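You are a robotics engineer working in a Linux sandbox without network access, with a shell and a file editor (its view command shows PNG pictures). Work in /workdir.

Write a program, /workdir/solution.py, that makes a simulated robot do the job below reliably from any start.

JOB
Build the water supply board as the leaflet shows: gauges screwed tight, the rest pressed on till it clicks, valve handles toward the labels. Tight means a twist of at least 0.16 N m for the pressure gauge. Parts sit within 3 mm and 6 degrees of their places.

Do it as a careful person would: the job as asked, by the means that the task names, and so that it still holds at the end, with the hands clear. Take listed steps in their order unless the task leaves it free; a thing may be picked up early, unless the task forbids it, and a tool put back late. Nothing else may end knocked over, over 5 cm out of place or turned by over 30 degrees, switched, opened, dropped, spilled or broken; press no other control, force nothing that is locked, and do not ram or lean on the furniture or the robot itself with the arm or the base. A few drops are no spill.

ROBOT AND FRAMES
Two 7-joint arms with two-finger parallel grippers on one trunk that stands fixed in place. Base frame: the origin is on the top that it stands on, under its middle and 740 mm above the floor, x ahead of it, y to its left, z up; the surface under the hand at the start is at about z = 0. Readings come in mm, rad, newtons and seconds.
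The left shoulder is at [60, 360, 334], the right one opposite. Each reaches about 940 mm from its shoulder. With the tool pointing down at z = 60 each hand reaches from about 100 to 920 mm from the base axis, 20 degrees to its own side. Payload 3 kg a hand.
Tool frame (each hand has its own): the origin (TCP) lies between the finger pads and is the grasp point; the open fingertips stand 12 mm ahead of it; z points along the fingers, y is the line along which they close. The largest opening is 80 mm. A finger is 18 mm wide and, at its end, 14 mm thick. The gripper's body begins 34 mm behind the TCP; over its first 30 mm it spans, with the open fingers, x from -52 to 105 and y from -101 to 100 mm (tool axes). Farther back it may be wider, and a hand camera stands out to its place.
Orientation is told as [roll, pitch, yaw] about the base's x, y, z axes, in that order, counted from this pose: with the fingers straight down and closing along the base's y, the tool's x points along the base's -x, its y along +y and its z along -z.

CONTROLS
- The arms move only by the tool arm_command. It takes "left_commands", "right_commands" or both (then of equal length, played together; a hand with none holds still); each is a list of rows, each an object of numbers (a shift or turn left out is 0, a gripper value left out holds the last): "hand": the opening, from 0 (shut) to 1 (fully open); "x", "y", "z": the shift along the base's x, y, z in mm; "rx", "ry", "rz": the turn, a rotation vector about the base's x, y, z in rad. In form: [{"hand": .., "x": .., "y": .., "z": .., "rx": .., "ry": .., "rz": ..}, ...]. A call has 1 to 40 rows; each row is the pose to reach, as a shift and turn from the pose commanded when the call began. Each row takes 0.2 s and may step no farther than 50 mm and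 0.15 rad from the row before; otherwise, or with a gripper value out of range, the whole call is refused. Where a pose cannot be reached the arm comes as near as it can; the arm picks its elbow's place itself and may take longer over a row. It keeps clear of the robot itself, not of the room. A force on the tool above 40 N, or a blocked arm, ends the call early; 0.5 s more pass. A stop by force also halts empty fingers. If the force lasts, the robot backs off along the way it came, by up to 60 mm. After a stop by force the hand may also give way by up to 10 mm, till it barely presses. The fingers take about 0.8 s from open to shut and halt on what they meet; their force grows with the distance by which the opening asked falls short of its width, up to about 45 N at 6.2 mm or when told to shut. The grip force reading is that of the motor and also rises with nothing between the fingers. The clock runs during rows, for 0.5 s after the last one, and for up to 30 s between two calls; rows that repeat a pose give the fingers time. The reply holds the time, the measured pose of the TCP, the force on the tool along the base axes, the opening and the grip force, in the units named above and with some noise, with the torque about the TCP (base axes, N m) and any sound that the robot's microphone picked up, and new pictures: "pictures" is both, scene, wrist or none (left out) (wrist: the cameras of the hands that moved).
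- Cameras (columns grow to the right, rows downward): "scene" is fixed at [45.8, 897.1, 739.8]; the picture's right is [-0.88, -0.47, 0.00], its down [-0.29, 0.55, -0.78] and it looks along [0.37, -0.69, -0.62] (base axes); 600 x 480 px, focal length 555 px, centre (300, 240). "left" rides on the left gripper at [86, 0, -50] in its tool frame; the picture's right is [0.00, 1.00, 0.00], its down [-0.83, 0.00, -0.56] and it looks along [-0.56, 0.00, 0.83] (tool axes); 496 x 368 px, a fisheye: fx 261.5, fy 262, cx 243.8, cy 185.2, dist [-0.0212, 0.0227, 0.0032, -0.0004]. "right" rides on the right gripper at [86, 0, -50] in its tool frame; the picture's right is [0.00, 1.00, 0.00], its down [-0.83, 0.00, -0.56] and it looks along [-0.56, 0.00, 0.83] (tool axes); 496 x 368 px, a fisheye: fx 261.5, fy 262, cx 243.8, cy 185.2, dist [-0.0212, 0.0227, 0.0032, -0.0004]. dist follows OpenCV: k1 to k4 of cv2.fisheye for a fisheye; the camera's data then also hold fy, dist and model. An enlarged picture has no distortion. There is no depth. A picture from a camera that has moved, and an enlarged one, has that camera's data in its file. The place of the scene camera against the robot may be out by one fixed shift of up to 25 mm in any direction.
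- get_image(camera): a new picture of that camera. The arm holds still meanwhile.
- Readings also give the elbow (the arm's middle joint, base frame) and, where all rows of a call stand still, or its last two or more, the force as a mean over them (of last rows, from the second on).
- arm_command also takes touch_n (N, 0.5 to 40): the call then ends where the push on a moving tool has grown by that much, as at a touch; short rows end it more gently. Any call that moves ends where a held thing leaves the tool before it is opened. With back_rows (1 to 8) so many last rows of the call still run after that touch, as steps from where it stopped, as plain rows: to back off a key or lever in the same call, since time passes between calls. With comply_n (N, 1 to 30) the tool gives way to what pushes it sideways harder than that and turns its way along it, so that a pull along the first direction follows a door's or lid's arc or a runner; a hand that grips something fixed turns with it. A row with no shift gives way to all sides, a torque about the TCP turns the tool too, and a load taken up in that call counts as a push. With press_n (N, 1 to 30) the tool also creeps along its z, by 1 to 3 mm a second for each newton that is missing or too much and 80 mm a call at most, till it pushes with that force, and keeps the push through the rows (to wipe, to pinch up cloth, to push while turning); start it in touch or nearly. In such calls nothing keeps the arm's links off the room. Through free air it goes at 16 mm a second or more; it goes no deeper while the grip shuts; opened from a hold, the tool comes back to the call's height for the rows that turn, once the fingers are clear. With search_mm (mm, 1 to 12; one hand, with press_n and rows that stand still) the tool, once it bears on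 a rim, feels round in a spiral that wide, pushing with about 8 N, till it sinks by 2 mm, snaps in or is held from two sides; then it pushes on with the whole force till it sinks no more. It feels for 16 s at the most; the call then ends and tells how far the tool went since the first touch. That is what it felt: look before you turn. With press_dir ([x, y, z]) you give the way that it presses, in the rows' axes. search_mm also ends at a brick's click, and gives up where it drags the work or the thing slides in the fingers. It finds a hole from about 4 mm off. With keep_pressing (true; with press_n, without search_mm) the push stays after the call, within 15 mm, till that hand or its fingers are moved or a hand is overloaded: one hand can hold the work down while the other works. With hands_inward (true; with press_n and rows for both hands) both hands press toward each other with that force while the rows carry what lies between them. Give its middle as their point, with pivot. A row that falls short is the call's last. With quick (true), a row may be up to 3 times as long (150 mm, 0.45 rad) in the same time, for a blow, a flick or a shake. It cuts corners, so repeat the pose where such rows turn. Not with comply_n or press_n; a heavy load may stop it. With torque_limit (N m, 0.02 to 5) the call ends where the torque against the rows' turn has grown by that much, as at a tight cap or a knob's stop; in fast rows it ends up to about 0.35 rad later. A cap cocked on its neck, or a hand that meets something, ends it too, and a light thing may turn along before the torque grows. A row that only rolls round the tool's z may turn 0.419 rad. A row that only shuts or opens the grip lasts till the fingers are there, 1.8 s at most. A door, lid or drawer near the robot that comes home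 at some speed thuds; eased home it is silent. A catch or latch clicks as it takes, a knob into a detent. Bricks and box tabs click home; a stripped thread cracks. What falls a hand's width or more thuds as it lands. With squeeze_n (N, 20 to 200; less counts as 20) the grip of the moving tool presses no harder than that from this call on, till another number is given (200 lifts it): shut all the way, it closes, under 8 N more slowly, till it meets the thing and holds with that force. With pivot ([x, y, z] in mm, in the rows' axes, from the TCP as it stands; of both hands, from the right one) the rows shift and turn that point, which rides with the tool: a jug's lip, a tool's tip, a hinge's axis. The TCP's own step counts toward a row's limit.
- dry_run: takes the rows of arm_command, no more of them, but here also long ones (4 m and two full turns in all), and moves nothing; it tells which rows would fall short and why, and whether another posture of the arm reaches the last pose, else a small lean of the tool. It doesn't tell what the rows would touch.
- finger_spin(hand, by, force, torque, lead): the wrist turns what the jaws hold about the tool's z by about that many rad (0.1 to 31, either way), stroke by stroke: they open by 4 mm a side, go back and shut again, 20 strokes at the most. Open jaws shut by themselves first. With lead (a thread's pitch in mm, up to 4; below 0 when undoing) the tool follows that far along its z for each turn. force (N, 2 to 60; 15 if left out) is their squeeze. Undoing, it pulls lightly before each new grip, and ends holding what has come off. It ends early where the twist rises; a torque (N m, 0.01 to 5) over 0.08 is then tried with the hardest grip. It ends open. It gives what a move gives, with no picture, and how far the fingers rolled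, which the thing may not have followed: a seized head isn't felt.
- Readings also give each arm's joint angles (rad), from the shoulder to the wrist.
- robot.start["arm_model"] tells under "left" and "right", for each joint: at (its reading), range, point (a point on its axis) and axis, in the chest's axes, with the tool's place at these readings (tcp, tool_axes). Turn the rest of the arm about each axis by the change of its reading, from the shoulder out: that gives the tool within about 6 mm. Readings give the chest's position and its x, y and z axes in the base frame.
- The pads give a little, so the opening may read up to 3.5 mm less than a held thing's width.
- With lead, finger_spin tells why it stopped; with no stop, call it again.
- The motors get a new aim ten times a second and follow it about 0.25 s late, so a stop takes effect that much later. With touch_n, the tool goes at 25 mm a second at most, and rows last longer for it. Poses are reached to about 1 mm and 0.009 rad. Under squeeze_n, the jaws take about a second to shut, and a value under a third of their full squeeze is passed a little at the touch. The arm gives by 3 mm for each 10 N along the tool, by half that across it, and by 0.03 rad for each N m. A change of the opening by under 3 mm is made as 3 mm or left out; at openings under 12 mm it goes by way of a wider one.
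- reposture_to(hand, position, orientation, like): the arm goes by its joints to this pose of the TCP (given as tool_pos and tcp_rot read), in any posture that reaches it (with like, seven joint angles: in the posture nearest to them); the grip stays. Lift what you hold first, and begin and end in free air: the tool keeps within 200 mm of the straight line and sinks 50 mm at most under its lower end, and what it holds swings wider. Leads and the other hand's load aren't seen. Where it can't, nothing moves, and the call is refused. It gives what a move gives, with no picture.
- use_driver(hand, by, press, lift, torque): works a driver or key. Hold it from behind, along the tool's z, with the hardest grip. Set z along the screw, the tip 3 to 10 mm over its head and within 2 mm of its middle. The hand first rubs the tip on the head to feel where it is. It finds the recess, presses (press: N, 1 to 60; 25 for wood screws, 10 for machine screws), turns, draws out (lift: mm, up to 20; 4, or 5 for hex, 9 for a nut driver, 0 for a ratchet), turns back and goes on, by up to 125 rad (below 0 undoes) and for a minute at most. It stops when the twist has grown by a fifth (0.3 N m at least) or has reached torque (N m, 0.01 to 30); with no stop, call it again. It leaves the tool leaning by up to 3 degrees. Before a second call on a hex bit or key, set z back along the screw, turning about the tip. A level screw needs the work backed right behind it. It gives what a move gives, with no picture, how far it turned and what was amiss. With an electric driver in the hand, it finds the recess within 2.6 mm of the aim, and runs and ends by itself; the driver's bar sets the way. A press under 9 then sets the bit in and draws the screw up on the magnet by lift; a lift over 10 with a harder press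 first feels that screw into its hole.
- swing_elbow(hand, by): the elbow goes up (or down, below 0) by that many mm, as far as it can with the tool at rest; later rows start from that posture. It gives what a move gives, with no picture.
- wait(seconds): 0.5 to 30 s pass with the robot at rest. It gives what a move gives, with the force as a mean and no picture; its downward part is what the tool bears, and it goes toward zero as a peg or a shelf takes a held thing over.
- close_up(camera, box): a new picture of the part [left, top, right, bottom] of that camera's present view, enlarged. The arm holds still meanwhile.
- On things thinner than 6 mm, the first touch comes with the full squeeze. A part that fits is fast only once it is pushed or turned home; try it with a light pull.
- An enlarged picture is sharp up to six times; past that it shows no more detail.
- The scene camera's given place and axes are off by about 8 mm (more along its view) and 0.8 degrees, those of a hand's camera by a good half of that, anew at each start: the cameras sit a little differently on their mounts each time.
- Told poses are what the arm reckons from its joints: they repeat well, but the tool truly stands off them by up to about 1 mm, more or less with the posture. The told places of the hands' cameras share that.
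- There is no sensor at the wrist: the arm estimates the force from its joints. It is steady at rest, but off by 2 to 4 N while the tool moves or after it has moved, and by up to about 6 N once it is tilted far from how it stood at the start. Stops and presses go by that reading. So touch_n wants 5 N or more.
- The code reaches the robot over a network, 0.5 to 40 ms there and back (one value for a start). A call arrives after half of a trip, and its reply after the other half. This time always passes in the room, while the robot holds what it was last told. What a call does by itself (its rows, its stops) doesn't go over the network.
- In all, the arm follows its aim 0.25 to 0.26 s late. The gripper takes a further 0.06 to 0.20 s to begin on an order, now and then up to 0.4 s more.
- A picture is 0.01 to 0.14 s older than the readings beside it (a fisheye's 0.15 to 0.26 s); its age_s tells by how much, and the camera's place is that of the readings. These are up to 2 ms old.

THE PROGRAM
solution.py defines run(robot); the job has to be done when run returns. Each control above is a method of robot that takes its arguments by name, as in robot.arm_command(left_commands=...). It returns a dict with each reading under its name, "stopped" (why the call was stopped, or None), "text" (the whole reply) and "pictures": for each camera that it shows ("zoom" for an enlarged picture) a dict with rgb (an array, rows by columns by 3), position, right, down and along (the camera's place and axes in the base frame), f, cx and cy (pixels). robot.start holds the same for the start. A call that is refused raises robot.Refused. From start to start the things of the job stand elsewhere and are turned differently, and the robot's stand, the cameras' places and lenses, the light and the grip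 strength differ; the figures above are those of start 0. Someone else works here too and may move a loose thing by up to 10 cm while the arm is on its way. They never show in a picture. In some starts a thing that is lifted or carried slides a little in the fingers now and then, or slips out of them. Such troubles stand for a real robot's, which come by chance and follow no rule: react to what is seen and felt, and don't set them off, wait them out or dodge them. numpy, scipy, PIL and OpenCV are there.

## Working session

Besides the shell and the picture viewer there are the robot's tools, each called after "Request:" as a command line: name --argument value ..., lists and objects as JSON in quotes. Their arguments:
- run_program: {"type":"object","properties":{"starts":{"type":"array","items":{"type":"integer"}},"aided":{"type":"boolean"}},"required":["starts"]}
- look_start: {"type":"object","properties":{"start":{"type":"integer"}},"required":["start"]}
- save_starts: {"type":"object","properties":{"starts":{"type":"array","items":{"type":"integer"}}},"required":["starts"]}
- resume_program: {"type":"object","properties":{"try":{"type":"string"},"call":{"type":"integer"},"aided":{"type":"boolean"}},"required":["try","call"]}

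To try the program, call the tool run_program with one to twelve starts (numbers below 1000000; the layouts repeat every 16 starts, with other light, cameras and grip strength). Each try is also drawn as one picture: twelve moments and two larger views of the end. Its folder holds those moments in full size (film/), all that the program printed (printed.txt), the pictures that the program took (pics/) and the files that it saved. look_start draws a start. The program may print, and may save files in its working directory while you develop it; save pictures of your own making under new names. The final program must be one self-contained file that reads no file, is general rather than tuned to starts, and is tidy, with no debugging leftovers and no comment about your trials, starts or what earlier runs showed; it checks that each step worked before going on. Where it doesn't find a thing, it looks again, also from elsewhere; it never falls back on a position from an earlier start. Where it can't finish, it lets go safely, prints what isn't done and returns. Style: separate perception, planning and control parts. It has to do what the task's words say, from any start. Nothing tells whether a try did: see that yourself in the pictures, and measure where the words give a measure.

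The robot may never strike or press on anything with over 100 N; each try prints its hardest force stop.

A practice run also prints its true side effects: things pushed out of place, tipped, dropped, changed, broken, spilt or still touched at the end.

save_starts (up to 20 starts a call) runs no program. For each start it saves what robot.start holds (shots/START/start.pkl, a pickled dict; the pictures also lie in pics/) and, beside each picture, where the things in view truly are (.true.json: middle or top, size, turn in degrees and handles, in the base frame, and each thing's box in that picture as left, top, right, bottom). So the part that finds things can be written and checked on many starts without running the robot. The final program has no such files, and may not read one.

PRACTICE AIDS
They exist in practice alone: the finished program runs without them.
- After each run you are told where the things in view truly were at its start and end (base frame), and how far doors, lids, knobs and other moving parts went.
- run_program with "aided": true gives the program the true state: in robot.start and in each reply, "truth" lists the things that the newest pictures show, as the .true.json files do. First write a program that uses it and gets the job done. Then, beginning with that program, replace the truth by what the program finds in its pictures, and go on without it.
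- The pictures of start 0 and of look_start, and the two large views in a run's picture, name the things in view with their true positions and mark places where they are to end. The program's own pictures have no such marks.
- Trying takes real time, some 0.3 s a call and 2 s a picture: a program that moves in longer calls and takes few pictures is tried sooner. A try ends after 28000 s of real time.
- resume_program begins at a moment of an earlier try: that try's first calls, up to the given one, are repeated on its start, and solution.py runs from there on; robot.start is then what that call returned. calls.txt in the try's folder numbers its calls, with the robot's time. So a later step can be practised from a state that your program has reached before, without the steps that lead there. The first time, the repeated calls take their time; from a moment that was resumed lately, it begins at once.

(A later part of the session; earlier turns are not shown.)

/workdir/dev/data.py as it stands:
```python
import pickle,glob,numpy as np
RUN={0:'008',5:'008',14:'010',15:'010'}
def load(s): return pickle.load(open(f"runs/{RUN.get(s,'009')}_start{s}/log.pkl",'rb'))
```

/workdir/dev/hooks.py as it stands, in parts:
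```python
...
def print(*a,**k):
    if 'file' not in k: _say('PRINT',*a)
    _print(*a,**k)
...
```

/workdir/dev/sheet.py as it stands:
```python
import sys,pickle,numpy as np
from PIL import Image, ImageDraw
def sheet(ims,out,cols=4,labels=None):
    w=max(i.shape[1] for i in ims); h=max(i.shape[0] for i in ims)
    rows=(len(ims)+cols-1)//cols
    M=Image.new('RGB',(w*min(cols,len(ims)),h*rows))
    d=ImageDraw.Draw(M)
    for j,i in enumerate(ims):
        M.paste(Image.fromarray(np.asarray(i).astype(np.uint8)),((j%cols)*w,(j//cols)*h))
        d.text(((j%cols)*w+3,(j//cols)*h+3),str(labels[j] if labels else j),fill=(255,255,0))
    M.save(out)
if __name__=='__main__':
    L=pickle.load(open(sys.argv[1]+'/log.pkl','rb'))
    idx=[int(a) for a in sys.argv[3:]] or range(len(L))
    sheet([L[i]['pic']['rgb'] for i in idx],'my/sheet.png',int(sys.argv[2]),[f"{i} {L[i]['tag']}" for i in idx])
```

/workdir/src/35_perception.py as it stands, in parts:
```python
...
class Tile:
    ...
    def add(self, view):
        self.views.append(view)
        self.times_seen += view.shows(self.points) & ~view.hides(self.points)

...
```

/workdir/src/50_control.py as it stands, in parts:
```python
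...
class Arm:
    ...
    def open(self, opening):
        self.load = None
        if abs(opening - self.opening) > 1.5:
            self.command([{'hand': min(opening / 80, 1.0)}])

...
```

```bash
cd /workdir; for s in 81 86 92 94; do echo "== $s"; grep -n "LANDED\|RESCUED\|NO ROUGH\|NOT LAID\|PRINT\|force" runs/040_start$s/log.txt | cut -c1-190; done
```

```text
== 81
21: 226   292   428     [arm_command] stopped: stopped in row 11 (left hand): the force on the tool changed by as much as was asked; the commanded pose now lies on the row's lin
28: 234   302   437     [arm_command] stopped: stopped in row 6 (left hand): the force on the tool changed by as much as was asked; the commanded pose now lies on the row's line
49: 274   357   486     [arm_command] stopped: stopped in row 12 (left hand): the force on the tool changed by as much as was asked; the commanded pose now lies on the row's lin
68: 381   510   630  LANDED <gauge [481, -252, 24] t90> [ 151.3 -147.4   23.8] sound
78: 395   535   655    [arm_command] stopped: stopped in row 21 (right hand): the force on the tool changed by as much as was asked; the commanded pose now lies on the row's li
82: 404   546   664  RESCUED <gauge [409, -439, 24] t90>
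98: 643   882  1009  LANDED <end stop [432, 224, 21] t90> [102.7 328.3  21.2] sound
108: 662   914  1039    [arm_command] stopped: stopped in row 22 (left hand): the force on the tool changed by as much as was asked; the commanded pose now lies on the row's lin
112: 673   928  1054  RESCUED <end stop [140, 5, 12] t90>
129: 945  1292  1504  LANDED <red valve [506, -180, 15] t94> [176.2 -75.8  15.1] NO SOUND GRIP
139: 966  1335  1544    [arm_command] stopped: stopped in row 21 (right hand): the force on the tool changed by as much as was asked; the commanded pose now lies on the row's li
143: 977  1349  1556  RESCUED <red valve [543, -477, 15] t94>
157:1057  1469  1678  LANDED <gauge [528, -196, 22] t180> [197.7 -91.4  22.1] NO SOUND GRIP
159:1057  1469  1678  NO ROUGH GRIP
173:1140  1592  1797  LANDED <end stop [501, -174, 13] t95> [170.6 -69.5  13.1] NO SOUND GRIP
183:1166  1647  1846    [arm_command] stopped: stopped in row 21 (left hand): the force on the tool changed by as much as was asked; the commanded pose now lies on the row's lin
187:1178  1663  1859  RESCUED <end stop [136, 140, 12] t90>
201:1240  1765  1964  LANDED <blue valve [512, -83, 15] t94> [182.1  21.2  15.1] NO SOUND GRIP
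203:1240  1765  1965  NO ROUGH GRIP
217:1336  1911  2103  LANDED <end stop [465, -225, 12] t90> [ 135.  -120.    12.2] sound
227:1363  1963  2159    [arm_command] stopped: stopped in row 21 (left hand): the force on the tool changed by as much as was asked; the commanded pose now lies on the row's lin
231:1376  1983  2174  RESCUED <end stop [141, -128, 12] t90>
232:1378  1989  2178  PRINT Not done: end stop on stub 2 of the blue header, gauge on the blue header, end stop on stub 2 of the red header, end stop on stub 4 of the red header, gauge on th
== 86
21: 217   291   408     [arm_command] stopped: stopped in row 11 (right hand): the force on the tool changed by as much as was asked; the commanded pose now lies on the row's li
28: 225   302   416     [arm_command] stopped: stopped in row 5 (right hand): the force on the tool changed by as much as was asked; the commanded pose now lies on the row's lin
30: 226   303   417     [arm_command] stopped: stopped in row 3 (right hand): the force on the tool passed its limit at 40 N (the readings are from after the stop); the commande heard: snap
49: 259   351   456     [arm_command] stopped: stopped in row 10 (left hand): the force on the tool changed by as much as was asked; the commanded pose now lies on the row's lin
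56: 267   361   464     [arm_command] stopped: stopped in row 6 (left hand): the force on the tool changed by as much as was asked; the commanded pose now lies on the row's line
78: 517   696   844  LANDED <gauge [403, 118, 21] t40> [ 72.6 223.3  21. ] sound
88: 540   736   879    [arm_command] stopped: stopped in row 21 (right hand): the force on the tool changed by as much as was asked; the commanded pose now lies on the row's li
92: 550   750   889  RESCUED <gauge [411, -438, 22] t0>
108: 786  1092  1269  LANDED <end stop [463, 10, 16] t180> [133.4 115.1  15.6] sound
118: 805  1124  1300    [arm_command] stopped: stopped in row 18 (left hand): the force on the tool changed by as much as was asked; the commanded pose now lies on the row's lin
120: 806  1125  1301    [arm_command] stopped: stopped in row 3 (left hand): the force on the tool changed by as much as was asked; the commanded pose now lies on the row's line
124: 817  1140  1317  RESCUED <end stop [141, 4, 16] t175>
140:1055  1500  1734  LANDED <red valve [478, -47, 18] t108> [147.7  58.   18.1] sound
150:1074  1533  1764    [arm_command] stopped: stopped in row 20 (right hand): the force on the tool changed by as much as was asked; the commanded pose now lies on the row's li
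154:1085  1547  1776  RESCUED <red valve [546, -480, 15] t94>
170:1334  1890  2161  LANDED <gauge [486, 34, 24] t90> [156.2 138.9  23.8] sound
180:1352  1923  2188    [arm_command] stopped: stopped in row 22 (left hand): the force on the tool changed by as much as was asked; the commanded pose now lies on the row's lin
184:1362  1936  2199  RESCUED <gauge [637, 317, 24] t90>
206:1594  2265  2531  LANDED <end stop [132, 242, 12] t90> [-197.7  347.5   12.2] sound
216:1618  2308  2567    [arm_command] stopped: stopped in row 20 (right hand): the force on the tool changed by as much as was asked; the commanded pose now lies on the row's li
220:1629  2320  2576  RESCUED <end stop [412, -439, 13] t95>
236:1835  2611  2880  LANDED <blue valve [504, -17, 15] t94> [174.3  87.7  15. ] sound
246:1854  2647  2913    [arm_command] stopped: stopped in row 20 (right hand): the force on the tool changed by as much as was asked; the commanded pose now lies on the row's li
250:1862  2658  2921  RESCUED <blue valve [320, -528, 15] t94>
266:2103  2976  3274  LANDED <end stop [499, -252, 12] t90> [ 168.5 -147.1   12.2] NO SOUND GRIP
276:2123  3020  3319    [arm_command] stopped: stopped in row 21 (left hand): the force on the tool changed by as much as was asked; the commanded pose now lies on the row's lin
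281:2137  3043  3337  RESCUED <end stop [140, -84, 12] t90>
282:2140  3051  3340  PRINT Not done: end stop on stub 2 of the blue header, gauge on the blue header, end stop on stub 2 of the red header, end stop on stub 4 of the red header, gauge on th
== 92
19: 220   283   425     [arm_command] stopped: stopped in row 11 (right hand): the force on the tool changed by as much as was asked; the commanded pose now lies on the row's li
26: 228   294   434     [arm_command] stopped: stopped in row 6 (right hand): the force on the tool changed by as much as was asked; the commanded pose now lies on the row's lin
47: 270   364   511     [arm_command] stopped: stopped in row 12 (right hand): the force on the tool changed by as much as was asked; the commanded pose now lies on the row's li
54: 278   375   521     [arm_command] stopped: stopped in row 6 (right hand): the force on the tool changed by as much as was asked; the commanded pose now lies on the row's lin
74: 376   524   689  LANDED <gauge [478, 197, 19] t50> [148.3 102.4  19. ] sound
84: 399   566   724    [arm_command] stopped: stopped in row 21 (right hand): the force on the tool changed by as much as was asked; the commanded pose now lies on the row's li
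88: 409   578   735  RESCUED <gauge [409, -236, 24] t90>
104: 635   896  1113  LANDED <end stop [507, -68, 12] t90> [ 178.2 -161.9   12.2] sound
113: 649   922  1129  PRINT Setback: the end stop slipped out of the left hand.
118: 699   998  1208  LANDED <end stop [507, -11, 13] t94> [ 177.8 -105.4   12.9] NO SOUND GRIP
128: 726  1046  1251    [arm_command] stopped: stopped in row 21 (left hand): the force on the tool changed by as much as was asked; the commanded pose now lies on the row's lin
132: 738  1062  1266  RESCUED <end stop [319, -194, 12] t90>
146: 822  1202  1415  LANDED <red valve [520, 32, 15] t94> [190.8 -62.3  15. ] NO SOUND GRIP
148: 822  1202  1415  NO ROUGH GRIP
164:1074  1564  1852  LANDED <gauge [468, 185, 19] t50> [137.6  90.9  19. ] sound
174:1092  1598  1880    [arm_command] stopped: stopped in row 21 (left hand): the force on the tool changed by as much as was asked; the commanded pose now lies on the row's lin
178:1105  1619  1895  RESCUED <gauge [406, -272, 24] t90>
194:1332  1944  2270  PRINT Setback: the end stop is no longer where it was.
201:1558  2240  2600  LANDED <end stop [469, 48, 16] t180> [139.4 -46.4  15.6] sound
211:1580  2282  2631    [arm_command] stopped: stopped in row 22 (right hand): the force on the tool changed by as much as was asked; the commanded pose now lies on the row's li
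215:1590  2295  2641  RESCUED <end stop [543, -283, 16] t180>
231:1827  2629  3012  LANDED <blue valve [481, 186, 15] t94> [151.2  91.5  15. ] sound
241:1848  2668  3046    [arm_command] stopped: stopped in row 20 (left hand): the force on the tool changed by as much as was asked; the commanded pose now lies on the row's lin
245:1860  2686  3061  RESCUED <blue valve [315, -190, 15] t94>
261:2081  2995  3407  LANDED <end stop [507, 252, 16] t0> [176.2 158.3  15.6] NO SOUND GRIP
271:2106  3037  3444    [arm_command] stopped: stopped in row 8 (right hand): the force on the tool changed by as much as was asked; the commanded pose now lies on the row's lin
273:2107  3038  3446    [arm_command] stopped: stopped in row 4 (right hand): the force on the tool changed by as much as was asked; the commanded pose now lies on the row's lin
277:2117  3050  3457  RESCUED <end stop [549, -280, 32] t19>
278:2121  3059  3462  PRINT Not done: end stop on stub 2 of the blue header, gauge on the blue header, end stop on stub 2 of the red header, end stop on stub 4 of the red header, gauge on th
== 94
19: 226   289   437     [arm_command] stopped: stopped in row 12 (right hand): the force on the tool changed by as much as was asked; the commanded pose now lies on the row's li
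26: 234   299   446     [arm_command] stopped: stopped in row 5 (right hand): the force on the tool changed by as much as was asked; the commanded pose now lies on the row's lin
28: 235   301   447     [arm_command] stopped: stopped in row 4 (right hand): the force on the tool passed its limit at 40 N (the readings are from after the stop); the commande heard: snap
48: 268   352   494       [arm_command] stopped: stopped in row 21 (right hand): the force on the tool changed by as much as was asked; the commanded pose now lies on the row's li
62: 298   399   542     [arm_command] stopped: stopped in row 13 (right hand): the force on the tool changed by as much as was asked; the commanded pose now lies on the row's li
69: 306   409   549     [arm_command] stopped: stopped in row 6 (right hand): the force on the tool changed by as much as was asked; the commanded pose now lies on the row's lin
87: 355   479   615  LANDED <gauge [504, -57, 19] t50> [173.7  47.6  19.1] sound
97: 375   513   645    [arm_command] stopped: stopped in row 22 (left hand): the force on the tool changed by as much as was asked; the commanded pose now lies on the row's lin
101: 385   526   655  RESCUED <gauge [592, 315, 22] t0>
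118: 464   646   777  LANDED <end stop [509, -88, 12] t90> [178.3  16.   12.3] NO SOUND GRIP
120: 464   646   778  NO ROUGH GRIP
134: 529   756   886  LANDED <red valve [488, -208, 16] t93> [ 157.2 -103.2   15.7] sound
144: 547   786   912    [arm_command] stopped: stopped in row 21 (right hand): the force on the tool changed by as much as was asked; the commanded pose now lies on the row's li
148: 556   796   922  RESCUED <red valve [409, -439, 16] t94>
162: 643   926  1058  LANDED <gauge [490, -187, 19] t50> [158.9 -82.5  19.1] sound
172: 665   968  1095    [arm_command] stopped: stopped in row 20 (left hand): the force on the tool changed by as much as was asked; the commanded pose now lies on the row's lin
176: 674   979  1104  RESCUED <gauge [593, 316, 22] t0>
191: 782  1151  1290  LANDED <end stop [483, -51, 16] t180> [152.8  53.6  15.6] sound
201: 798  1180  1320    [arm_command] stopped: stopped in row 20 (right hand): the force on the tool changed by as much as was asked; the commanded pose now lies on the row's li
205: 807  1191  1329  RESCUED <end stop [546, -525, 16] t175>
219: 899  1345  1497  LANDED <blue valve [511, 90, 15] t94> [180.2 194.4  15.1] sound
228: 914  1372  1516  PRINT Setback: the blue valve slipped out of the right hand.
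233: 967  1461  1611  LANDED <blue valve [502, 62, 15] t94> [171.3 167.   15.1] sound
244: 985  1493  1641    [arm_command] stopped: stopped in row 22 (left hand): the force on the tool changed by as much as was asked; the commanded pose now lies on the row's lin
248: 997  1509  1661  RESCUED <blue valve [546, 273, 15] t94>
264:1258  1859  2057  LANDED <end stop [520, -50, 12] t90> [189.1  54.7  12.3] NO SOUND GRIP
266:1258  1859  2057  NO ROUGH GRIP
267:1261  1871  2064  PRINT Not done: end stop on stub 2 of the blue header, gauge on the blue header, end stop on stub 2 of the red header, end stop on stub 4 of the red header, gauge on th
```

```bash
cd /workdir; export OMP_NUM_THREADS=1 OPENBLAS_NUM_THREADS=1; cat dev/lib.py; ls shots | head -40; python - <<'EOF'
import json,glob,re
B={0:(330,-5),7:(330,-5),11:(330,-5),2:(280,-155),10:(280,-155),5:(330,95),12:(330,95),8:(330,45),15:(330,-55)}
for d in sorted(glob.glob('/workdir/shots/*'),key=lambda s:int(s.split('/')[-1])):
    s=int(d.split('/')[-1]); seen=set()
    for f in glob.glob(d+'/**/*.true.json',recursive=True):
        J=json.load(open(f)); J=J if isinstance(J,list) else J.get('things',J)
        for t in J:
            if isinstance(t,dict) and ('leaflet' in t['name'] or 'board' in t['name'] and 'peg' not in t['name']):
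                k={k:v for k,v in t.items() if k!='box'}
                if str(k) not in seen: seen.add(str(k)); print(s,B.get(s%16,(330,-104)),k)
EOF
```

```text
import glob,sys,pickle,time
sys.path.insert(0,'/workdir/dev')
for _f in sorted(glob.glob('/workdir/src/*.py')): exec(compile(open(_f).read(),_f,'exec'))
from data import load
from sheet import sheet
np.set_printoptions(precision=2,suppress=True,linewidth=160)
def overlay(view,bodies,crop=None,size=400,others=None,gamma=.75,edges=True):
    """crop=(centre,half) in mm"""
    if crop is None: lo=np.zeros(2); k=size/view.size.max()
    else:
        r=crop[1]/view.grain(crop[0]); lo=view.project(np.array(crop[0],float))-r; k=size/(2*r)
    im=cv2.warpAffine(view.rgb,np.array([[k,0,-lo[0]*k],[0,k,-lo[1]*k]]),(size,size),flags=cv2.INTER_CUBIC)
    im=np.ascontiguousarray((255*(im/255.)**gamma).astype(np.uint8))
    for b in bodies:
        try: P=outline_points(b,others or NOTHING,view,max(.5,4*view.grain(b.centres.mean(0))/k))[0]
        except ValueError: continue
        for u,v in (view.project(P)-lo)*k: cv2.circle(im,(int(u*16),int(v*16)),12,(0,255,0),-1,shift=4)
    return im
KINDS={'hot ball valve':VALVES['red'],'cold ball valve':VALVES['blue'],'brass end stop':STOP,'pressure gauge':GAUGE,'hot water header':HEADERS['red'],'cold water header':HEADERS['blue']}
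def cover_of(state):
    b=NOTHING
    for h in HANDS:
        q=np.array(state[h+'_joint angles']); T=pose(state[h+'_tool_pos'],Rotation.from_euler('xyz',state[h+'_tcp_rot']).as_matrix())@FINGERS_DOWN
        b=b+arm_body(h,q)+hand_body(state[h+'_grip_width']).moved(T)
    return b
def tool_of(e):
    st,h=e['state'],e['cam']; return pose(st[h+'_tool_pos'],Rotation.from_euler('xyz',st[h+'_tcp_rot']).as_matrix())@FINGERS_DOWN
def tilt_of(T): return angle_between(T[:3,2],UP)/DEG
0
1
10
11
12
13
14
15
2
3
4
5
6
7
8
9
0 (330, -5) {'name': 'leaflet', 'centre': [639.0, -4.0, 193.0], 'size': [420.0, 193.0, 265.0], 'yaw': -91.0, 'tilt': 0, 'foot_top_z': [60.0, 325.0]}
0 (330, -5) {'name': 'leaflet', 'centre': [991.0, -225.0, 233.0], 'size': [420.0, 193.0, 265.0], 'yaw': 90.0, 'tilt': 0, 'foot_top_z': [100.0, 365.0]}
1 (330, -104) {'name': 'leaflet', 'centre': [635.0, -93.0, 193.0], 'size': [420.0, 193.0, 265.0], 'yaw': -91.0, 'tilt': 0, 'foot_top_z': [60.0, 325.0]}
2 (280, -155) {'name': 'leaflet', 'centre': [589.0, -155.0, 193.0], 'size': [420.0, 193.0, 265.0], 'yaw': -90.0, 'tilt': 0, 'foot_top_z': [60.0, 325.0]}
3 (330, -104) {'name': 'leaflet', 'centre': [639.0, -105.0, 193.0], 'size': [420.0, 193.0, 265.0], 'yaw': -90.0, 'tilt': 0, 'foot_top_z': [60.0, 325.0]}
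4 (330, -104) {'name': 'leaflet', 'centre': [637.0, -92.0, 193.0], 'size': [420.0, 193.0, 265.0], 'yaw': -92.0, 'tilt': 0, 'foot_top_z': [60.0, 325.0]}
5 (330, 95) {'name': 'leaflet', 'centre': [644.0, 103.0, 193.0], 'size': [420.0, 193.0, 265.0], 'yaw': -90.0, 'tilt': 0, 'foot_top_z': [60.0, 325.0]}
6 (330, -104) {'name': 'leaflet', 'centre': [639.0, -105.0, 193.0], 'size': [420.0, 193.0, 265.0], 'yaw': -90.0, 'tilt': 0, 'foot_top_z': [60.0, 325.0]}
6 (330, -104) {'name': 'leaflet', 'centre': [991.0, -325.0, 233.0], 'size': [420.0, 193.0, 265.0], 'yaw': 90.0, 'tilt': 0, 'foot_top_z': [100.0, 365.0]}
7 (330, -5) {'name': 'leaflet', 'centre': [639.0, -5.0, 193.0], 'size': [420.0, 193.0, 265.0], 'yaw': -90.0, 'tilt': 0, 'foot_top_z': [60.0, 325.0]}
7 (330, -5) {'name': 'leaflet', 'centre': [991.0, -225.0, 233.0], 'size': [420.0, 193.0, 265.0], 'yaw': 90.0, 'tilt': 0, 'foot_top_z': [100.0, 365.0]}
8 (330, 45) {'name': 'leaflet', 'centre': [639.0, 45.0, 193.0], 'size': [420.0, 193.0, 265.0], 'yaw': -90.0, 'tilt': 0, 'foot_top_z': [60.0, 325.0]}
9 (330, -104) {'name': 'leaflet', 'centre': [639.0, -105.0, 193.0], 'size': [420.0, 193.0, 265.0], 'yaw': -90.0, 'tilt': 0, 'foot_top_z': [60.0, 325.0]}
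9 (330, -104) {'name': 'leaflet', 'centre': [991.0, -325.0, 233.0], 'size': [420.0, 193.0, 265.0], 'yaw': 90.0, 'tilt': 0, 'foot_top_z': [100.0, 365.0]}
10 (280, -155) {'name': 'leaflet', 'centre': [591.0, -166.0, 193.0], 'size': [420.0, 193.0, 265.0], 'yaw': -91.0, 'tilt': 0, 'foot_top_z': [60.0, 325.0]}
11 (330, -5) {'name': 'leaflet', 'centre': [639.0, -5.0, 193.0], 'size': [420.0, 193.0, 265.0], 'yaw': -90.0, 'tilt': 0, 'foot_top_z': [60.0, 325.0]}
12 (330, 95) {'name': 'leaflet', 'centre': [639.0, 95.0, 193.0], 'size': [420.0, 193.0, 265.0], 'yaw': -90.0, 'tilt': 0, 'foot_top_z': [60.0, 325.0]}
14 (330, -104) {'name': 'leaflet', 'centre': [639.0, -105.0, 193.0], 'size': [420.0, 193.0, 265.0], 'yaw': -90.0, 'tilt': 0, 'foot_top_z': [60.0, 325.0]}
14 (330, -104) {'name': 'leaflet', 'centre': [991.0, -325.0, 233.0], 'size': [420.0, 193.0, 265.0], 'yaw': 90.0, 'tilt': 0, 'foot_top_z': [100.0, 365.0]}
15 (330, -55) {'name': 'leaflet', 'centre': [639.0, -55.0, 193.0], 'size': [420.0, 193.0, 265.0], 'yaw': -90.0, 'tilt': 0, 'foot_top_z': [60.0, 325.0]}
```

```bash
cd /workdir; cat src/35_perception.py
```

```text
# ======================================================================================================
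# Perception: finding the board and the parts
# ======================================================================================================

WOOD = np.array([0.19, 0.0, -0.26])
BARE_WOOD = np.stack(np.meshgrid(np.linspace(-30, -5, 12), np.linspace(-160, 160, 60), [BOARD_TOP]), -1)[:, :, 0]


def match(body, turns, plan, evidence, palette, heights=(0.0,)):
    """Tries a body in each orientation all over the plan.

    evidence holds, for each view, its eye and a picture on the plan that speaks for (above zero) or against
    each colour of the palette. heights are those tried for the body's lowest point.
    Returns (score, pose) for each orientation, best first; the score is an area.
    """
    corners = body.corners()
    middle = (corners.min(0) + corners.max(0)) / 2
    count = int(1.35 * np.linalg.norm(corners - middle, axis=1).max() / plan.step) + 2
    padded = [cv2.copyMakeBorder(e, *[count] * 4, cv2.BORDER_CONSTANT) for _, e in evidence]
    lookups, found = {}, []
    for orientation in turns:
        rest = round((carry(orientation, middle)[2] - carry(orientation, corners)[:, 2].min()) / 2) * 2
        centred = orientation @ pose(-middle)
        placed = body.moved(pose(plan.centre) @ centred)
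        maps = [cv2.matchTemplate(picture, plan.draw(placed, eye, palette, count).astype(np.float32), cv2.TM_CCORR)
                for (eye, _), picture in zip(evidence, padded)]
        best = (-np.inf, None)
        for height in heights:
            z = rest + height
            if z not in lookups:
                places = plan.points * (1, 1, 0) + z * UP
                lookups[z] = places, [(plan.cell(places, eye) + plan.count).astype(np.float32) for eye, _ in evidence]
            places, cells = lookups[z]
            total = sum(cv2.remap(m, c, None, cv2.INTER_LINEAR) for m, c in zip(maps, cells))
            _, score, _, (column, row) = cv2.minMaxLoc(total)
            score *= plan.step ** 2 / len(maps) * (1 - 0.001 * height)
            if score > best[0]:
                best = (score, pose(places[row, column]) @ centred)
        found.append(best)
    return sorted(found, key=lambda entry: -entry[0])


def find_board(view):
    """The rough pose of the board from its wood and its coloured labels, or None."""
    plan = Plan((330, 0, BOARD_TOP), 420, 4)
    seen, palette = plan.colours(view), ('wood', 'red', 'blue')
    evidence = np.stack([seen['wood'] - 0.5, 6 * seen['red'], 6 * seen['blue'] + seen['paper']], -1)
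    evidence = (evidence * view.shows(plan.points)[..., None]).astype(np.float32)
    turns = [turn(UP, yaw) for yaw in np.arange(-60, 61, 2) * DEG]
    score, T = match(BOARD_BASE + BOARD_LABELS, turns, plan, [(view.eye, evidence)], palette)[0]
    return shift(z=-T[2, 3]) @ T if score > 20000 else None


def calibrate(board, views):
    """Finds the board's pose and each camera's true pose and colour cast from views of the labels.

    The finger pads, which must be open in the views, tie each camera to its hand.

    Returns the pose and how well each view agrees with it.
    """
    cameras = list({id(view.calibration): view.calibration for view in views}.values())
    for camera in cameras:
        wood = [np.log(view.sample(carry(board, BARE_WOOD), 1.0) + 6.0).reshape(-1, 3)
                for view in views if view.calibration is camera]
        logs = np.concatenate(wood)
        camera.cast = np.median(logs - logs[:, 1:2], axis=0) - WOOD

    def placed(x):
        for camera, offset in zip(cameras, x[4:].reshape(-1, 6)):
            camera.offset = offset.copy()
        for view in views + bare:
            view.update()
        return board @ pose(x[:3]) @ turn(UP, x[3])

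    def misfit(x):
        motion = placed(x) @ back
        return np.concatenate([e.misfit(motion) for e in labels] + [e.misfit(np.eye(4)) for e in pads])

    bare = [view.uncovered() for view in views]
    spread = np.array([20, 20, 0.3, 0.1] + [5, 5, 10, 0.01, 0.01, 0.01] * len(cameras))
    x = np.r_[np.zeros(4), np.concatenate([camera.offset for camera in cameras])]
    for span in (16, 13, 9, 6, 4, 3, 2, 1.5, 1.5):
        back = inverse(placed(x))
        found = [find_edges(BOARD_LABELS.moved(placed(x)), BOARD_BASE.moved(placed(x)), view, span, 4)
                 for view in views]
        labels = [e for e in found if e]
        if not labels:
            return board, [0.0]
        pads = [find_edges(OPEN_PADS.moved(view.tool), NOTHING, view, min(span, 3), 1.5) for view in bare if span < 5]
        pads = [e for e in pads if e]
        x = solve(misfit, *edge_weights(labels + pads, span), x, spread)
    board = placed(x)
    return board, [agreement(e, board @ back) if e else 0.0 for e in found]


PART_COLOURS = ('brass', 'bore', 'copper', 'red', 'blue', 'black', 'white', 'wood')
DOUBT = 0.4


class Patch:
    """What some views show of a square of the bench, less what the known things account for."""

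    def __init__(self, centre, half, step, views, known):
        self.plan, self.eyes = Plan(centre, half, step), [view.eye for view in views]
        self.evidence = []
        for view in views:
            open_to_view = view.shows(self.plan.points)
            if open_to_view.any():
                open_to_view[open_to_view] = ~view.hides(self.plan.points[open_to_view])
            self.evidence.append({colour: (likeness - np.float32(DOUBT)) * open_to_view
                                  for colour, likeness in self.plan.colours(view).items() if colour in PART_COLOURS})
        self.discount(known)

    def merge(self):
        """Lays the views together, as if all were seen from straight above."""
        stacks = {colour: np.array([evidence[colour] for evidence in self.evidence]) for colour in PART_COLOURS}
        self.evidence = [{colour: (stack.sum(0) / (stack != 0).sum(0).clip(1, None)).astype(np.float32)
                          for colour, stack in stacks.items()}]
        self.eyes = [self.plan.centre + 1e5 * UP]
        return self

    def masks(self, body):
        for eye, evidence in zip(self.eyes, self.evidence):
            yield cv2.dilate(self.plan.draw(body, eye, ('any',)), np.ones((3, 3), np.uint8)) > 0, evidence

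    def discount(self, body):
        near = body.near(self.plan.centre, 1.5 * self.plan.count * self.plan.step + 40)
        for mask, evidence in self.masks(Body(s for s in near.solids if s.colour != 'wood')):
            for picture in evidence.values():
                picture[mask] = 0

    def forget(self, body, colours):
        for mask, evidence in self.masks(body):
            for colour in colours:
                evidence[colour][mask] = -DOUBT

    def amount(self, colour):
        """The largest area of a colour that any view shows."""
        return max((evidence[colour] > 0).sum() for evidence in self.evidence) * self.plan.step ** 2

    def search(self, kind, turns):
        """The best score and pose for a kind of part in each of these orientations, best first."""
        pictures = [(eye, np.stack([evidence[c] * weight for c, weight in kind.colours.items()], -1))
                    for eye, evidence in zip(self.eyes, self.evidence)]
        return match(kind.body, turns, self.plan, pictures, tuple(kind.colours), (0, 5, 10, 16))

    def confirms(self, part):
        """Whether a part's colours show where they should: all but white, which may lie in the shade, a little;
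        and one plainly. That must be a light one, unless the outline leaves no doubt."""
        palette = tuple(part.kind.colours)
        counts, sums = np.full(len(palette), 1e-3), np.zeros(len(palette))
        for eye, evidence in zip(self.eyes, self.evidence):
            pictures = np.stack([evidence[colour] for colour in palette], -1)
            masks = self.plan.draw(part.body, eye, palette) * (pictures != 0)
            counts += masks.sum((0, 1))
            sums += (masks * (pictures + DOUBT)).sum((0, 1))
        shares = {colour: total / count for colour, total, count in zip(palette, sums, counts)
                  if count * self.plan.step ** 2 > 100 * len(self.eyes)}
        plain = [colour for colour, share in shares.items() if share > 0.5]
        is_certain = part.certainty > (0.48 if part.kind in FITTINGS else 0.4)
        return (any(colour in ('brass', 'white') or is_certain for colour in plain)
                and all(share > 0.22 for colour, share in shares.items() if colour not in ('white', 'copper')))


def settle(part, known):
    """Sets a part down on the bench or the board under it; one that is round is turned to have its x on top."""
    corners = part.body.corners()
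    gaps = corners[:, 2].copy()
    for solid in known.solids:
        if solid.colour == 'wood' and not solid.is_round:
            over = (np.abs(carry(inverse(solid.frame), corners)) < solid.half - 3)[:, :2].all(1)
            gaps[over] = np.minimum(gaps, corners[:, 2] - solid.corners[:, 2].max())[over]
    if abs(gaps.min()) < 7:
        part.pose = shift(z=-gaps.min()) @ part.pose
    if part.kind.is_round:
        part.pose = part.pose @ turn(UP, heading(part.pose[2]))
    return part


def refine(part, views, known):
    """Finds how a part rests near where it is thought to be. Returns None if the views don't bear it out."""
    kind = part.kind
    patch = Patch(part.centre, 1.2 * kind.radius + 10, max(1.2, kind.radius / 60), views, known)
    near = known.near(part.centre, kind.radius + 30)
    ranked = patch.search(kind, [pose(axes=part.pose[:3, :3]) @ lean for lean in kind.leans] or kind.rests)
    if ranked[0][0] <= 0:
        return None
    fits = [fit_pose(kind.body, T, views, near, (6, 6, 3, 0.001, 0.001, 0.3))
            for score, T in ranked[:6] if score > 0.6 * ranked[0][0]]
    score, T = ranked[0]
    for _ in range(6):
        better = patch.search(kind, [pose(axes=T[:3, :3]) @ turn(axis, side * 6 / kind.radius)
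                                     for axis in np.eye(3)[:2 if kind.is_round else 3] for side in (1, -1)])[0]
        if better[0] < 1.01 * score:
            break
        score, T = better
    starts = [T, max(fits, key=lambda fit: fit[1])[0]]
    leaning = [fit_pose(kind.body, start, views, near, (6, 6, 4, 0.2, 0.2, 0.2)) for start in starts]
    doubt = 0.06 if kind in FITTINGS else 0.15
    part = Part(kind, *max(fits + [(T, agreed - doubt) for T, agreed in leaning], key=lambda fit: fit[1]))
    return settle(part, near) if part.certainty > kind.least_certainty and patch.confirms(part) else None


def clear_views(body, views, count=3):
    """The few views that together show a body best."""
    points = body.centres
    merits = np.array([(view.shows(points) & ~view.hides(points)) * unit(view.eye - points)[:, 2] ** 3
                       / view.grain(points.mean(0)) for view in views])
    sights = unit(np.array([view.eye for view in views]) - points.mean(0))
    need, chosen = np.ones(len(points)), []
    while len(chosen) < count and (merits @ need).max() > 0:
        best = np.argmax(merits @ need)
        need[merits[best] > 0] /= 3
        merits[sights @ sights[best] > np.cos(12 * DEG)] /= 10
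        merits[best] = 0
        chosen.append(views[best])
    return chosen


def find_parts(patch, views, known, fixtures, kinds):
    """The parts of these kinds that a patch shows. What seems to lie inside the fixtures is no part."""
    found = []
    for kind in kinds:
        last = np.inf
        for _ in range(6):
            if any(patch.amount(colour) < 50 for colour in kind.colours if colour in ROW_X):
                break
            score, T = patch.search(kind, kind.rests)[0]
            if score < kind.least_score or np.isclose(score, last):
                break
            rough, last = Part(kind, T), score
            best = clear_views(rough.body, views, 5 if kind in HEADERS.values() else 3)
            part = refine(rough, best, known) if best else None
            if part and fixtures.distance(part.centre) > 0:
                known += part.body
                found.append(part)
                patch.discount(part.body)
            elif kind is STOP:
                patch.discount(rough.body)
            else:
                patch.forget(rough.body, set(kind.colours) - {'brass'})
    return found


def find_pegboard(patch, views, known):
    """The pose of the pegboard, from its wood, or None."""
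    seen = patch.evidence[0]
    evidence = (np.maximum(seen['wood'], seen['brass'] / 2) * (known.distance(patch.plan.points) > 3))[..., None]
    turns = [turn(UP, yaw) for yaw in np.arange(-90, 90, 4) * DEG]
    score, T = match(PEGBOARD_PLATE, turns, patch.plan, [(patch.eyes[0], evidence)], ('wood',))[0]
    if score < 8000:
        return None
    return fit_pose(PEGBOARD_PLATE, shift(z=-T[2, 3]) @ T, clear_views(PEGBOARD.moved(T), views, 5), known,
                    (10, 10, 0.01, 1e-4, 1e-4, 0.1), (10, 6, 4, 3))[0]


def shows_spin(part, views, others):
    """Whether the views can tell how a part is turned about its axis: a valve must show them its handle."""
    if part.kind not in VALVES.values():
        return not part.kind.is_round
    colours = np.concatenate([outline_points(part.body, others, view, 1.5)[2] for view in views])
    return np.isin(colours, list(ROW_X)).sum() > 8


def find_spin(part, views, others):
    """The pose of a valve, turned about its axis to where the colour of its handle shows best."""
    colour, spins = part.kind.body.solids[-1].colour, np.arange(-180, 180, 2) * DEG
    scores, plan = -4 * np.abs(spins), Plan((0, 0, 0), 42, 0.6)
    for view in views:
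        hub = carry(part.pose, (0, 0, 35))
        facing = pose(hub, axes_from(view.eye - hub, view.frame[:3, 0]))
        points, back = carry(facing, plan.points), inverse(facing)
        eye, scene = carry(back, view.eye), others.in_line(view.eye, hub, 60)
        evidence = (view.colours(points, 0.6)[colour] - 0.2) * view.shows(points)
        evidence[(evidence < 0) & (view.cover + scene).blocks(view.eye, points)] = 0
        evidence[cv2.dilate(plan.draw(scene.moved(back), eye, (colour,)), np.ones((7, 7), np.uint8)) > 0] = 0
        for k, spin in enumerate(spins):
            drawn = plan.draw(part.kind.body.moved(back @ part.pose @ turn(UP, spin)), eye, (colour,))[..., 0]
            scores[k] += (drawn * evidence).sum() * plan.step ** 2
    return part.pose @ turn(UP, spins[scores.argmax()])


def likely_holds(part, tool):
    """Batches of poses that a part may have in the fingers: as thought; or square to the pads and swung."""
    yield [part.pose]
    axis, closing, tcp = part.pose[:3, 2], tool[:3, 1], pose(tool[:3, 3])
    along = (axis @ closing) * closing
    square = unit(along if abs(axis @ closing) > 0.8 else axis - along)
    T = tcp @ turn(unit(np.cross(axis, square)), angle_between(axis, square)) @ inverse(tcp) @ part.pose
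    yield [tcp @ turn(closing, swing * DEG) @ inverse(tcp) @ T for swing in (0, 20, -20, 40, -40)]


SURE_HOLD = 0.42


def fit_held(part, tool, views, others):
    """The pose of a held part, which lies centred between the pads, and how well the views agree."""
    def fit(start, swing=0.2, spans=(12, 8, 5, 3, 2, 1.2)):
        axes = np.roll(axes_from(tool[:3, 1], start[:3, 2] + 0.01 * tool[:3, 2]), -1, axis=1)
        spin = 0.2 if shows_spin(Part(part.kind, start), views, others) else 0.001
        return fit_pose(part.kind.body, start, views, others, (4, 1.5, 5, 0.002, swing, spin), spans, axes)

    best = fit(part.pose, 0.002, (7, 5, 3, 2, 1.2))
    for starts in likely_holds(part, tool):
        other = max(map(fit, starts), key=lambda found: found[1])
        best = other if other[1] > best[1] + 0.05 else best
        if best[1] > SURE_HOLD:
            break
    if part.kind in VALVES.values():
        other = fit(find_spin(Part(part.kind, best[0]), views, others), spans=(3, 2, 1.2))
        best = other if other[1] > best[1] + 0.08 else best
    return best


def find_seat(bench, place, view, held=NOTHING):
    """The pose of a place as one view shows it: by the header that it is on, or else by the board's labels."""
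    header = bench.fitted.get(HEADER_PLACES[place.row]) if place.kind in FITTINGS else None
    if header:
        marks, others = header.body.near(bench.seat(place)[:3, 3], 15), bench.things([header])
    else:
        marks = BOARD_LABELS.moved(bench.board)
        others = sum((part.body for part in bench.fitted.values()), BOARD_BASE.moved(bench.board))
    error, score = fit_pose(marks, np.eye(4), [view], others + held, (1.5, 1.5, 0.01, 1e-4, 1e-4, 0.003), (3, 2, 1.2))
    return (error if score > 0.25 else np.eye(4)) @ bench.seat(place)


def find_seated(kind, seat, view, others):
    """The pose of a part on its seat, where it may stand high or turned; None if the view doesn't show it."""
    def fit(start, spin, spans):
        return fit_pose(kind.body, start, [view], others, (0.4, 0.4, 5, 1e-4, 1e-4, spin), spans)

    low, high = (fit(shift(z=height) @ seat, 1e-4 if kind in FITTINGS else 0.2, (8, 5, 3, 2, 1.2))
                 for height in (0, 10))
    T, score = high if high[1] > low[1] + 0.02 else low
    if kind in VALVES.values():
        T, score = fit(find_spin(Part(kind, T), [view], others), 0.2, (3, 2, 2, 1.2))
    return T if score > 0.24 else None


class Tile:
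    """A square of the bench and the enlarged pictures taken of it."""

    def __init__(self, centre, half, fixtures):
        self.centre, self.half, self.fixtures, self.views = centre, half, fixtures, []
        points = Plan(centre, half - 10, (half - 10) / 2.999).points.reshape(-1, 3)
        self.points = points[fixtures.distance(points) > 12]
        self.times_seen = np.zeros(len(self.points))

    def holds(self, point, border=0):
        return np.abs(point - self.centre)[:2].max() < self.half + border

    def unseen(self):
        return self.points[self.times_seen < 2]

    def is_seen(self):
        return len(self.unseen()) <= 2

    def gains_by(self, view):
        """Whether an enlargement of this view would add much."""
        sight, points = view.eye - self.centre, self.unseen()
        if self.is_seen() or unit(sight)[2] < np.sin(52 * DEG) or not view.shows(self.centre, 70):
            return False
        return (all(angle_between(sight, other.eye - self.centre) > 22 * DEG for other in self.views)
                and np.mean(view.shows(points) & ~view.hides(points)) > 0.8)

    def add(self, view):
        self.views.append(view)
        self.times_seen += view.shows(self.points) & ~view.hides(self.points)

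    def parts(self, views, known, kinds):
        """The parts of these kinds that lie in the square, and those beside it that leave no doubt.

        The views, which may be others', serve to pose them. A valve cut off by the border would look like an end stop.
        """
        patch = Patch(self.centre, self.half + 45, 2.5, self.views[:4], known)
        return [part for part in find_parts(patch, views, known, self.fixtures, kinds)
                if self.holds(part.centre, 10) or (part.kind is not STOP and part.certainty > 0.6)]
```

```bash
cd /workdir; cat src/30_vision.py; sed -n 60,90p src/25_kinematics.py
```

```text
# ======================================================================================================
# Perception: pictures, colours and the fitting of models
# ======================================================================================================

@dataclass
class Calibration:
    """What is learnt about a camera: how it sits off its mount, and its colour cast."""
    offset: np.ndarray = field(default_factory=lambda: np.zeros(6))
    cast: np.ndarray = field(default_factory=lambda: np.zeros(3))


class View:
    """A hand camera's picture, with the tool's pose at the time, and the robot as it then stood in the way."""

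    def __init__(self, picture, tool, calibration, cover=NOTHING):
        self.rgb = np.ascontiguousarray(picture['rgb'])
        self.tool, self.calibration, self.cover = tool, calibration, cover
        self.focal = np.array([picture['f'], picture.get('fy', picture['f'])], float)
        self.middle = np.array([picture['cx'], picture['cy']], float) - 0.5
        self.lens = picture.get('dist') if picture.get('model') == 'fisheye' else None
        self.size = np.array(self.rgb.shape[1::-1])
        self.level = np.log(np.median(self.rgb[::4, ::4, 1]) + 6.0)
        self.update()

    def update(self):
        self.frame = self.tool @ CAMERA_MOUNT @ nudge(self.calibration.offset)
        self.eye = self.frame[:3, 3]

    def uncovered(self):
        view = copy.copy(self)
        view.cover = NOTHING
        return view

    def project(self, points):
        q = (points - self.eye) @ self.frame[:3, :3]
        if self.lens is None:
            return q[..., :2] / np.maximum(q[..., 2:], 1e-3) * self.focal + self.middle
        angle = np.minimum(np.arctan2(np.linalg.norm(q[..., :2], axis=-1), q[..., 2]), 1.6)
        radius = angle * np.polyval([*self.lens[::-1], 1], angle ** 2)
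        return unit(q[..., :2]) * radius[..., None] * self.focal + self.middle

    def shows(self, points, border=2):
        uv = self.project(points)
        return ((uv >= border) & (uv <= self.size - 1 - border)).all(-1)

    def hides(self, points):
        return self.cover.blocks(self.eye, points)

    def grain(self, point):
        """The size of a pixel at that point."""
        return np.linalg.norm(point - self.eye) / self.focal[0]

    def sample(self, points, blur=0.0):
        """The colours at a two-dimensional array of points, blurred by so many pixels."""
        uv = self.project(points).astype(np.float32)
        rgb = cv2.GaussianBlur(self.rgb, (0, 0), blur) if blur > 0.5 else self.rgb
        return cv2.remap(rgb, uv[..., 0], uv[..., 1], cv2.INTER_LINEAR, borderMode=cv2.BORDER_REPLICATE)

    def colours(self, points, blur=0.0):
        return classify(self.sample(points, blur), self.calibration.cast, self.level)


def classify(rgb, cast, level):
    """How much each pixel looks like each material, from 0 to 1."""
    logs = np.log(rgb + np.float32(6)) - cast.astype(np.float32)
    red, yellow = logs[..., 0] - logs[..., 1], logs[..., 1] - logs[..., 2]
    light = logs[..., 1] - np.float32(level)
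    glare = ramp(rgb[..., 0].astype(np.float32), 235, 252)
    plain = ramp(np.hypot(red, yellow), 0.45, 0.2)
    brass = ramp(yellow - red + 0.15 * glare, 0.18, 0.42) * ramp(yellow + 0.3 * glare, 0.3, 0.5)
    return {'brass': brass,
            'bore': np.maximum(brass, ramp(light, -0.4, -1.0)),
            'copper': ramp(red, 0.3, 0.45) * ramp(yellow, 0.12, 0.3) * ramp(yellow - red, 0.35, 0.15),
            'red': ramp(red - 0.8 * yellow, 0.2, 0.5),
            'blue': ramp(-red - yellow, 0.25, 0.55),
            'wood': ramp(red + yellow, 0.15, 0.35) * ramp(red + yellow, 0.95, 0.7),
            'black': ramp(light, 0.0, -0.9) * plain,
            'white': ramp(light, -0.1, 0.5) * plain,
            'paper': ramp(red + yellow, 0.42, 0.12)}


def outlines(body, eye, project):
    """The solids from far to near, boards first, each with the corners on its outline and their projections."""
    found = []
    depth = np.linalg.norm(body.centres - eye, axis=1) + [1e4 * (s.colour == 'wood') for s in body.solids]
    for k in np.argsort(-depth):
        solid = body.solids[k]
        flat = project(solid.corners)
        hull = cv2.convexHull(flat.astype(np.float32), returnPoints=False)[:, 0]
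        found.append((solid, solid.corners[hull], flat[hull]))
    return found


def outline_points(body, others, view, spacing):
    """Points on the visible colour edges of a body: place, outward direction, colours inside and outside."""
    middle = body.centres.mean(0)
    ahead, size = middle - view.eye, np.linalg.norm(body.corners() - middle, axis=1).max()
    axes = axes_from(ahead, view.frame[:3, 0])

    def project(points):
        q = (points - view.eye) @ axes
        return q[:, :2] / np.maximum(q[:, 2:], 1.0) * np.linalg.norm(ahead)

    drawn = outlines(body + others.in_line(view.eye, middle, 1.5 * size), view.eye, project)
    own = {id(solid) for solid in body.solids}
    points, outward, owner = [], [], []
    for k, (solid, corners, flat) in enumerate(drawn):
        if id(solid) in own and solid.colour != 'grey':
            run = np.cumsum(np.linalg.norm(np.roll(flat, -1, 0) - flat, axis=1))
            marks = np.arange(spacing / 2, run[-1], spacing)
            side = np.searchsorted(run, marks)
            part = (run[side] - marks) / np.diff(run, prepend=0)[side]
            start, end = corners[side], corners[(side + 1) % len(corners)]
            points.append(end + (start - end) * part[:, None])
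            outward.append(unit(np.cross(end - start, points[-1] - view.eye)))
            owner += [k] * len(marks)
    points, outward, owner = np.concatenate(points), np.concatenate(outward), np.array(owner)
    probes = project(np.concatenate([points - 0.2 * outward, points + 0.7 * outward]))
    front = np.full(len(probes), -1)
    for k, (_, _, flat) in enumerate(drawn):
        sides = np.roll(flat, -1, 0) - flat
        normals = np.stack([sides[:, 1], -sides[:, 0]], 1)
        front[(probes @ normals.T <= (normals * flat).sum(1)).all(1)] = k
    inner, outer = front.reshape(2, -1)
    names = np.array([solid.colour for solid, _, _ in drawn] + [''])
    keep = (inner <= owner) & (outer < owner) & (names[outer] != names[owner]) & view.shows(points, 4)
    keep &= ~view.hides(points)
    return points[keep], outward[keep], names[owner[keep]], names[outer[keep]]


@dataclass
class Edges:
    """Outline points of a model, and where a picture shows the matching edges."""
    view: View
    points: np.ndarray
    pixels: np.ndarray
    normals: np.ndarray
    strength: np.ndarray
    noise: float

    def misfit(self, motion):
        """How far each point lies from its edge once the model has made this motion."""
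        return ((self.view.project(carry(motion, self.points)) - self.pixels) * self.normals).sum(1)


DARK_RIM = 0.35  # Brass darkens toward its outline, and so looks this much smaller than it is.


def find_edges(body, others, view, span, spacing):
    """Looks for the edge of each outline point within span of it."""
    grain = view.grain(body.centres.mean(0))
    points, outward, inside, outside = outline_points(body, others, view, max(spacing, 1.5 * grain))
    if len(points) < 6:
        return None
    step, width = max(0.5 * grain, span / 12), 4
    count = int(np.ceil(span / step)) + 1
    offsets = np.arange(0.5 - count - width, count + width) * step
    seen = view.colours(points[:, None] + outward[:, None] * offsets[:, None], max(0.6, 0.6 * step / grain))
    profile = np.zeros((len(points), len(offsets)), np.float32)
    for colour, likeness in seen.items():
        profile[inside == colour] += likeness[inside == colour]
        profile[outside == colour] -= likeness[outside == colour]
    profile[np.isin(outside, list(seen))] /= 2
    kernel = np.array([[0.15, 0.25, 0.3, 0.3, -0.3, -0.3, -0.25, -0.15]], np.float32)
    drop = cv2.filter2D(profile, -1, kernel)[:, width:width + 2 * count + 1]
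    places = np.arange(-count, count + 1) * step
    best = np.argmax((drop * (1 - 0.3 * (places / places[-1]) ** 2))[:, 1:-1], 1) + 1
    before, peak, after = (drop[np.arange(len(best)), best + k] for k in (-1, 0, 1))
    between = np.clip(0.5 * (after - before) / np.maximum(2 * peak - before - after, 1e-3), -1, 1)
    edge = points + outward * (places[best] + between * step + DARK_RIM * (inside == 'brass'))[:, None]
    along = np.cross(outward, unit(points - view.eye))
    pixels = view.project(edge)
    tangent, across = view.project(edge + along) - pixels, view.project(edge + outward) - pixels
    normals = np.stack([tangent[:, 1], -tangent[:, 0]], 1)
    normals /= (normals * across).sum(1, keepdims=True)
    return Edges(view, points, pixels, normals, np.clip(peak, 0, 1), np.hypot(0.3, 0.5 * grain))


def solve(misfit, weights, scale, start, spread, rounds=3):
    """Robust Gauss-Newton steps from start; spread says how far each unknown is expected from zero."""
    x, deltas = start.copy(), np.diag(np.minimum(spread, 1.0) * 1e-3)
    slope = np.stack([(misfit(x + d) - misfit(x)) / d.sum() for d in deltas], 1)
    for _ in range(rounds):
        residual = misfit(x)
        w = weights / (1 + (residual / scale) ** 2)
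        x -= np.linalg.solve(slope.T * w @ slope + np.diag(spread ** -2.0),
                             slope.T @ (w * residual) + x / spread ** 2)
    return x


def edge_weights(edges, span):
    """The weight of each edge, and the misfit at which it counts half."""
    weights = np.concatenate([ramp(e.strength, 0.1, 0.6) / e.noise ** 2 / 6 for e in edges])
    scale = np.concatenate([np.full(len(e.points), max(e.noise, span / 4)) for e in edges])
    return weights, scale


def agreement(edges, motion):
    """The share of the outline that the picture confirms."""
    close = ramp(np.abs(edges.misfit(motion)), 3 * edges.noise + 0.3, edges.noise + 0.3)
    return float(np.mean(close * ramp(edges.strength, 0.1, 0.4)))


def fit_pose(body, T, views, others, spread, spans=(6, 4, 2.5, 1.5), axes=None):
    """Fits a body to the edges in the views, starting at pose T.

    spread is the leeway along and about the given axes (else the base's), about the body's middle.
    Several views may each be a little off, as the arms are. Returns the pose and how well the views agree.
    """
    pivot = pose(carry(T, body.centres.mean(0)), axes)
    local = inverse(pivot) @ T
    spacing = max(1.5, np.ptp(body.corners(), axis=0).max() / 60)
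    spread = np.r_[spread, np.full(2 * len(views), 0.3 if len(views) > 1 else 0.001)]

    def placed(x, k):
        return pose(views[k].frame[:3, :2] @ x[6 + 2 * k:8 + 2 * k]) @ pivot @ nudge(x) @ local

    x, score = np.zeros(len(spread)), 0.0
    for span in spans:
        found = {k: find_edges(body.moved(placed(x, k)), others, view, span, spacing) for k, view in enumerate(views)}
        edges = {k: e for k, e in found.items() if e}
        if not edges:
            break
        back = {k: inverse(placed(x, k)) for k in edges}
        x = solve(lambda y: np.concatenate([e.misfit(placed(y, k) @ back[k]) for k, e in edges.items()]),
                  *edge_weights(edges.values(), span), x, spread)
        score = np.average([agreement(e, placed(x, k) @ back[k]) for k, e in edges.items()],
                           weights=[len(e.points) for e in edges.values()])
    return pivot @ nudge(x) @ local, score


class Plan:
    """A square of a level plane, as a grid on which pictures and models are compared."""

    def __init__(self, centre, half, step):
        self.centre, self.step, self.count = np.asarray(centre, float), step, int(np.ceil(half / step))
        ticks = np.arange(-self.count, self.count + 1) * step
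        self.points = self.centre + np.stack([*np.meshgrid(ticks, ticks), np.zeros((len(ticks),) * 2)], -1)

    def cell(self, points, eye):
        """Where the rays from the eye through the points meet the grid, in cells from its middle."""
        rays = points - eye
        hits = eye[:2] + rays[..., :2] * (self.centre[2] - eye[2]) / np.minimum(rays[..., 2:], -1.0)
        return (hits - self.centre[:2]) / self.step

    def draw(self, body, eye, palette, count=None):
        """A picture of a body on the grid, with a channel for each colour of the palette."""
        count = self.count if count is None else count
        canvas = np.zeros((2 * count + 1, 2 * count + 1, len(palette)), np.uint8)
        for solid, _, flat in outlines(body, eye, lambda points: self.cell(points, eye)):
            paint = [1 if solid.colour == colour or colour == 'any' else 0 for colour in palette]
            cv2.fillConvexPoly(canvas, np.round(np.clip(flat + count, -2000, 2000) * 16).astype(np.int32),
                               paint, shift=4)
        return canvas

    def colours(self, view):
        return view.colours(self.points, 0.4 * self.step / view.grain(self.centre))
                                   np.arctan2(k * R[:, 2, 1], -k * R[:, 2, 0]), elbow, fifth, sixth, last], 1))
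    joints = ((np.concatenate(found) - JOINT_ZERO) * joint_signs(hand) - JOINT_LOW) % (2 * np.pi) + JOINT_LOW
    return joints[(to_end(joints) > JOINT_SLACK).all(1)]


BALL_RADII = np.array([ball[3] for balls in LINK_BALLS.values() for ball in balls], float)
BALL_LINKS = np.array([index for index, balls in LINK_BALLS.items() for _ in balls])


def ball_centres(hand, joints):
    poses = link_poses(hand, joints)
    return np.concatenate([carry(poses[index], np.array(balls)[:, :3]) for index, balls in LINK_BALLS.items()], -2)


def arm_body(hand, joints):
    """The links of an arm, without the hand."""
    balls = zip(ball_centres(hand, joints)[BALL_LINKS < 8], BALL_RADII)
    return Body(lathe('grey', (-r, 0.45 * r), (-0.4 * r, r), (0.4 * r, r), (r, 0.45 * r), sides=8).moved(pose(centre))
                for centre, r in balls)


FINGERS_DOWN = turn(EY, np.pi)
CAMERA_MOUNT = pose((86, 0, -50), axes_from((-0.562, 0, 0.827), EY))
FEET = {hand: ARM_FOOT.moved(arm_base(hand)) for hand in HANDS}
TRUNK = MAST + FEET['left'] + FEET['right']
# The robot won't take a hand close to the columns of its arms.
COLUMNS = Body(s for foot in FEET.values() for s in foot.solids if s.is_round).grown(27)
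KEEP_OFF = TRUNK + COLUMNS
```

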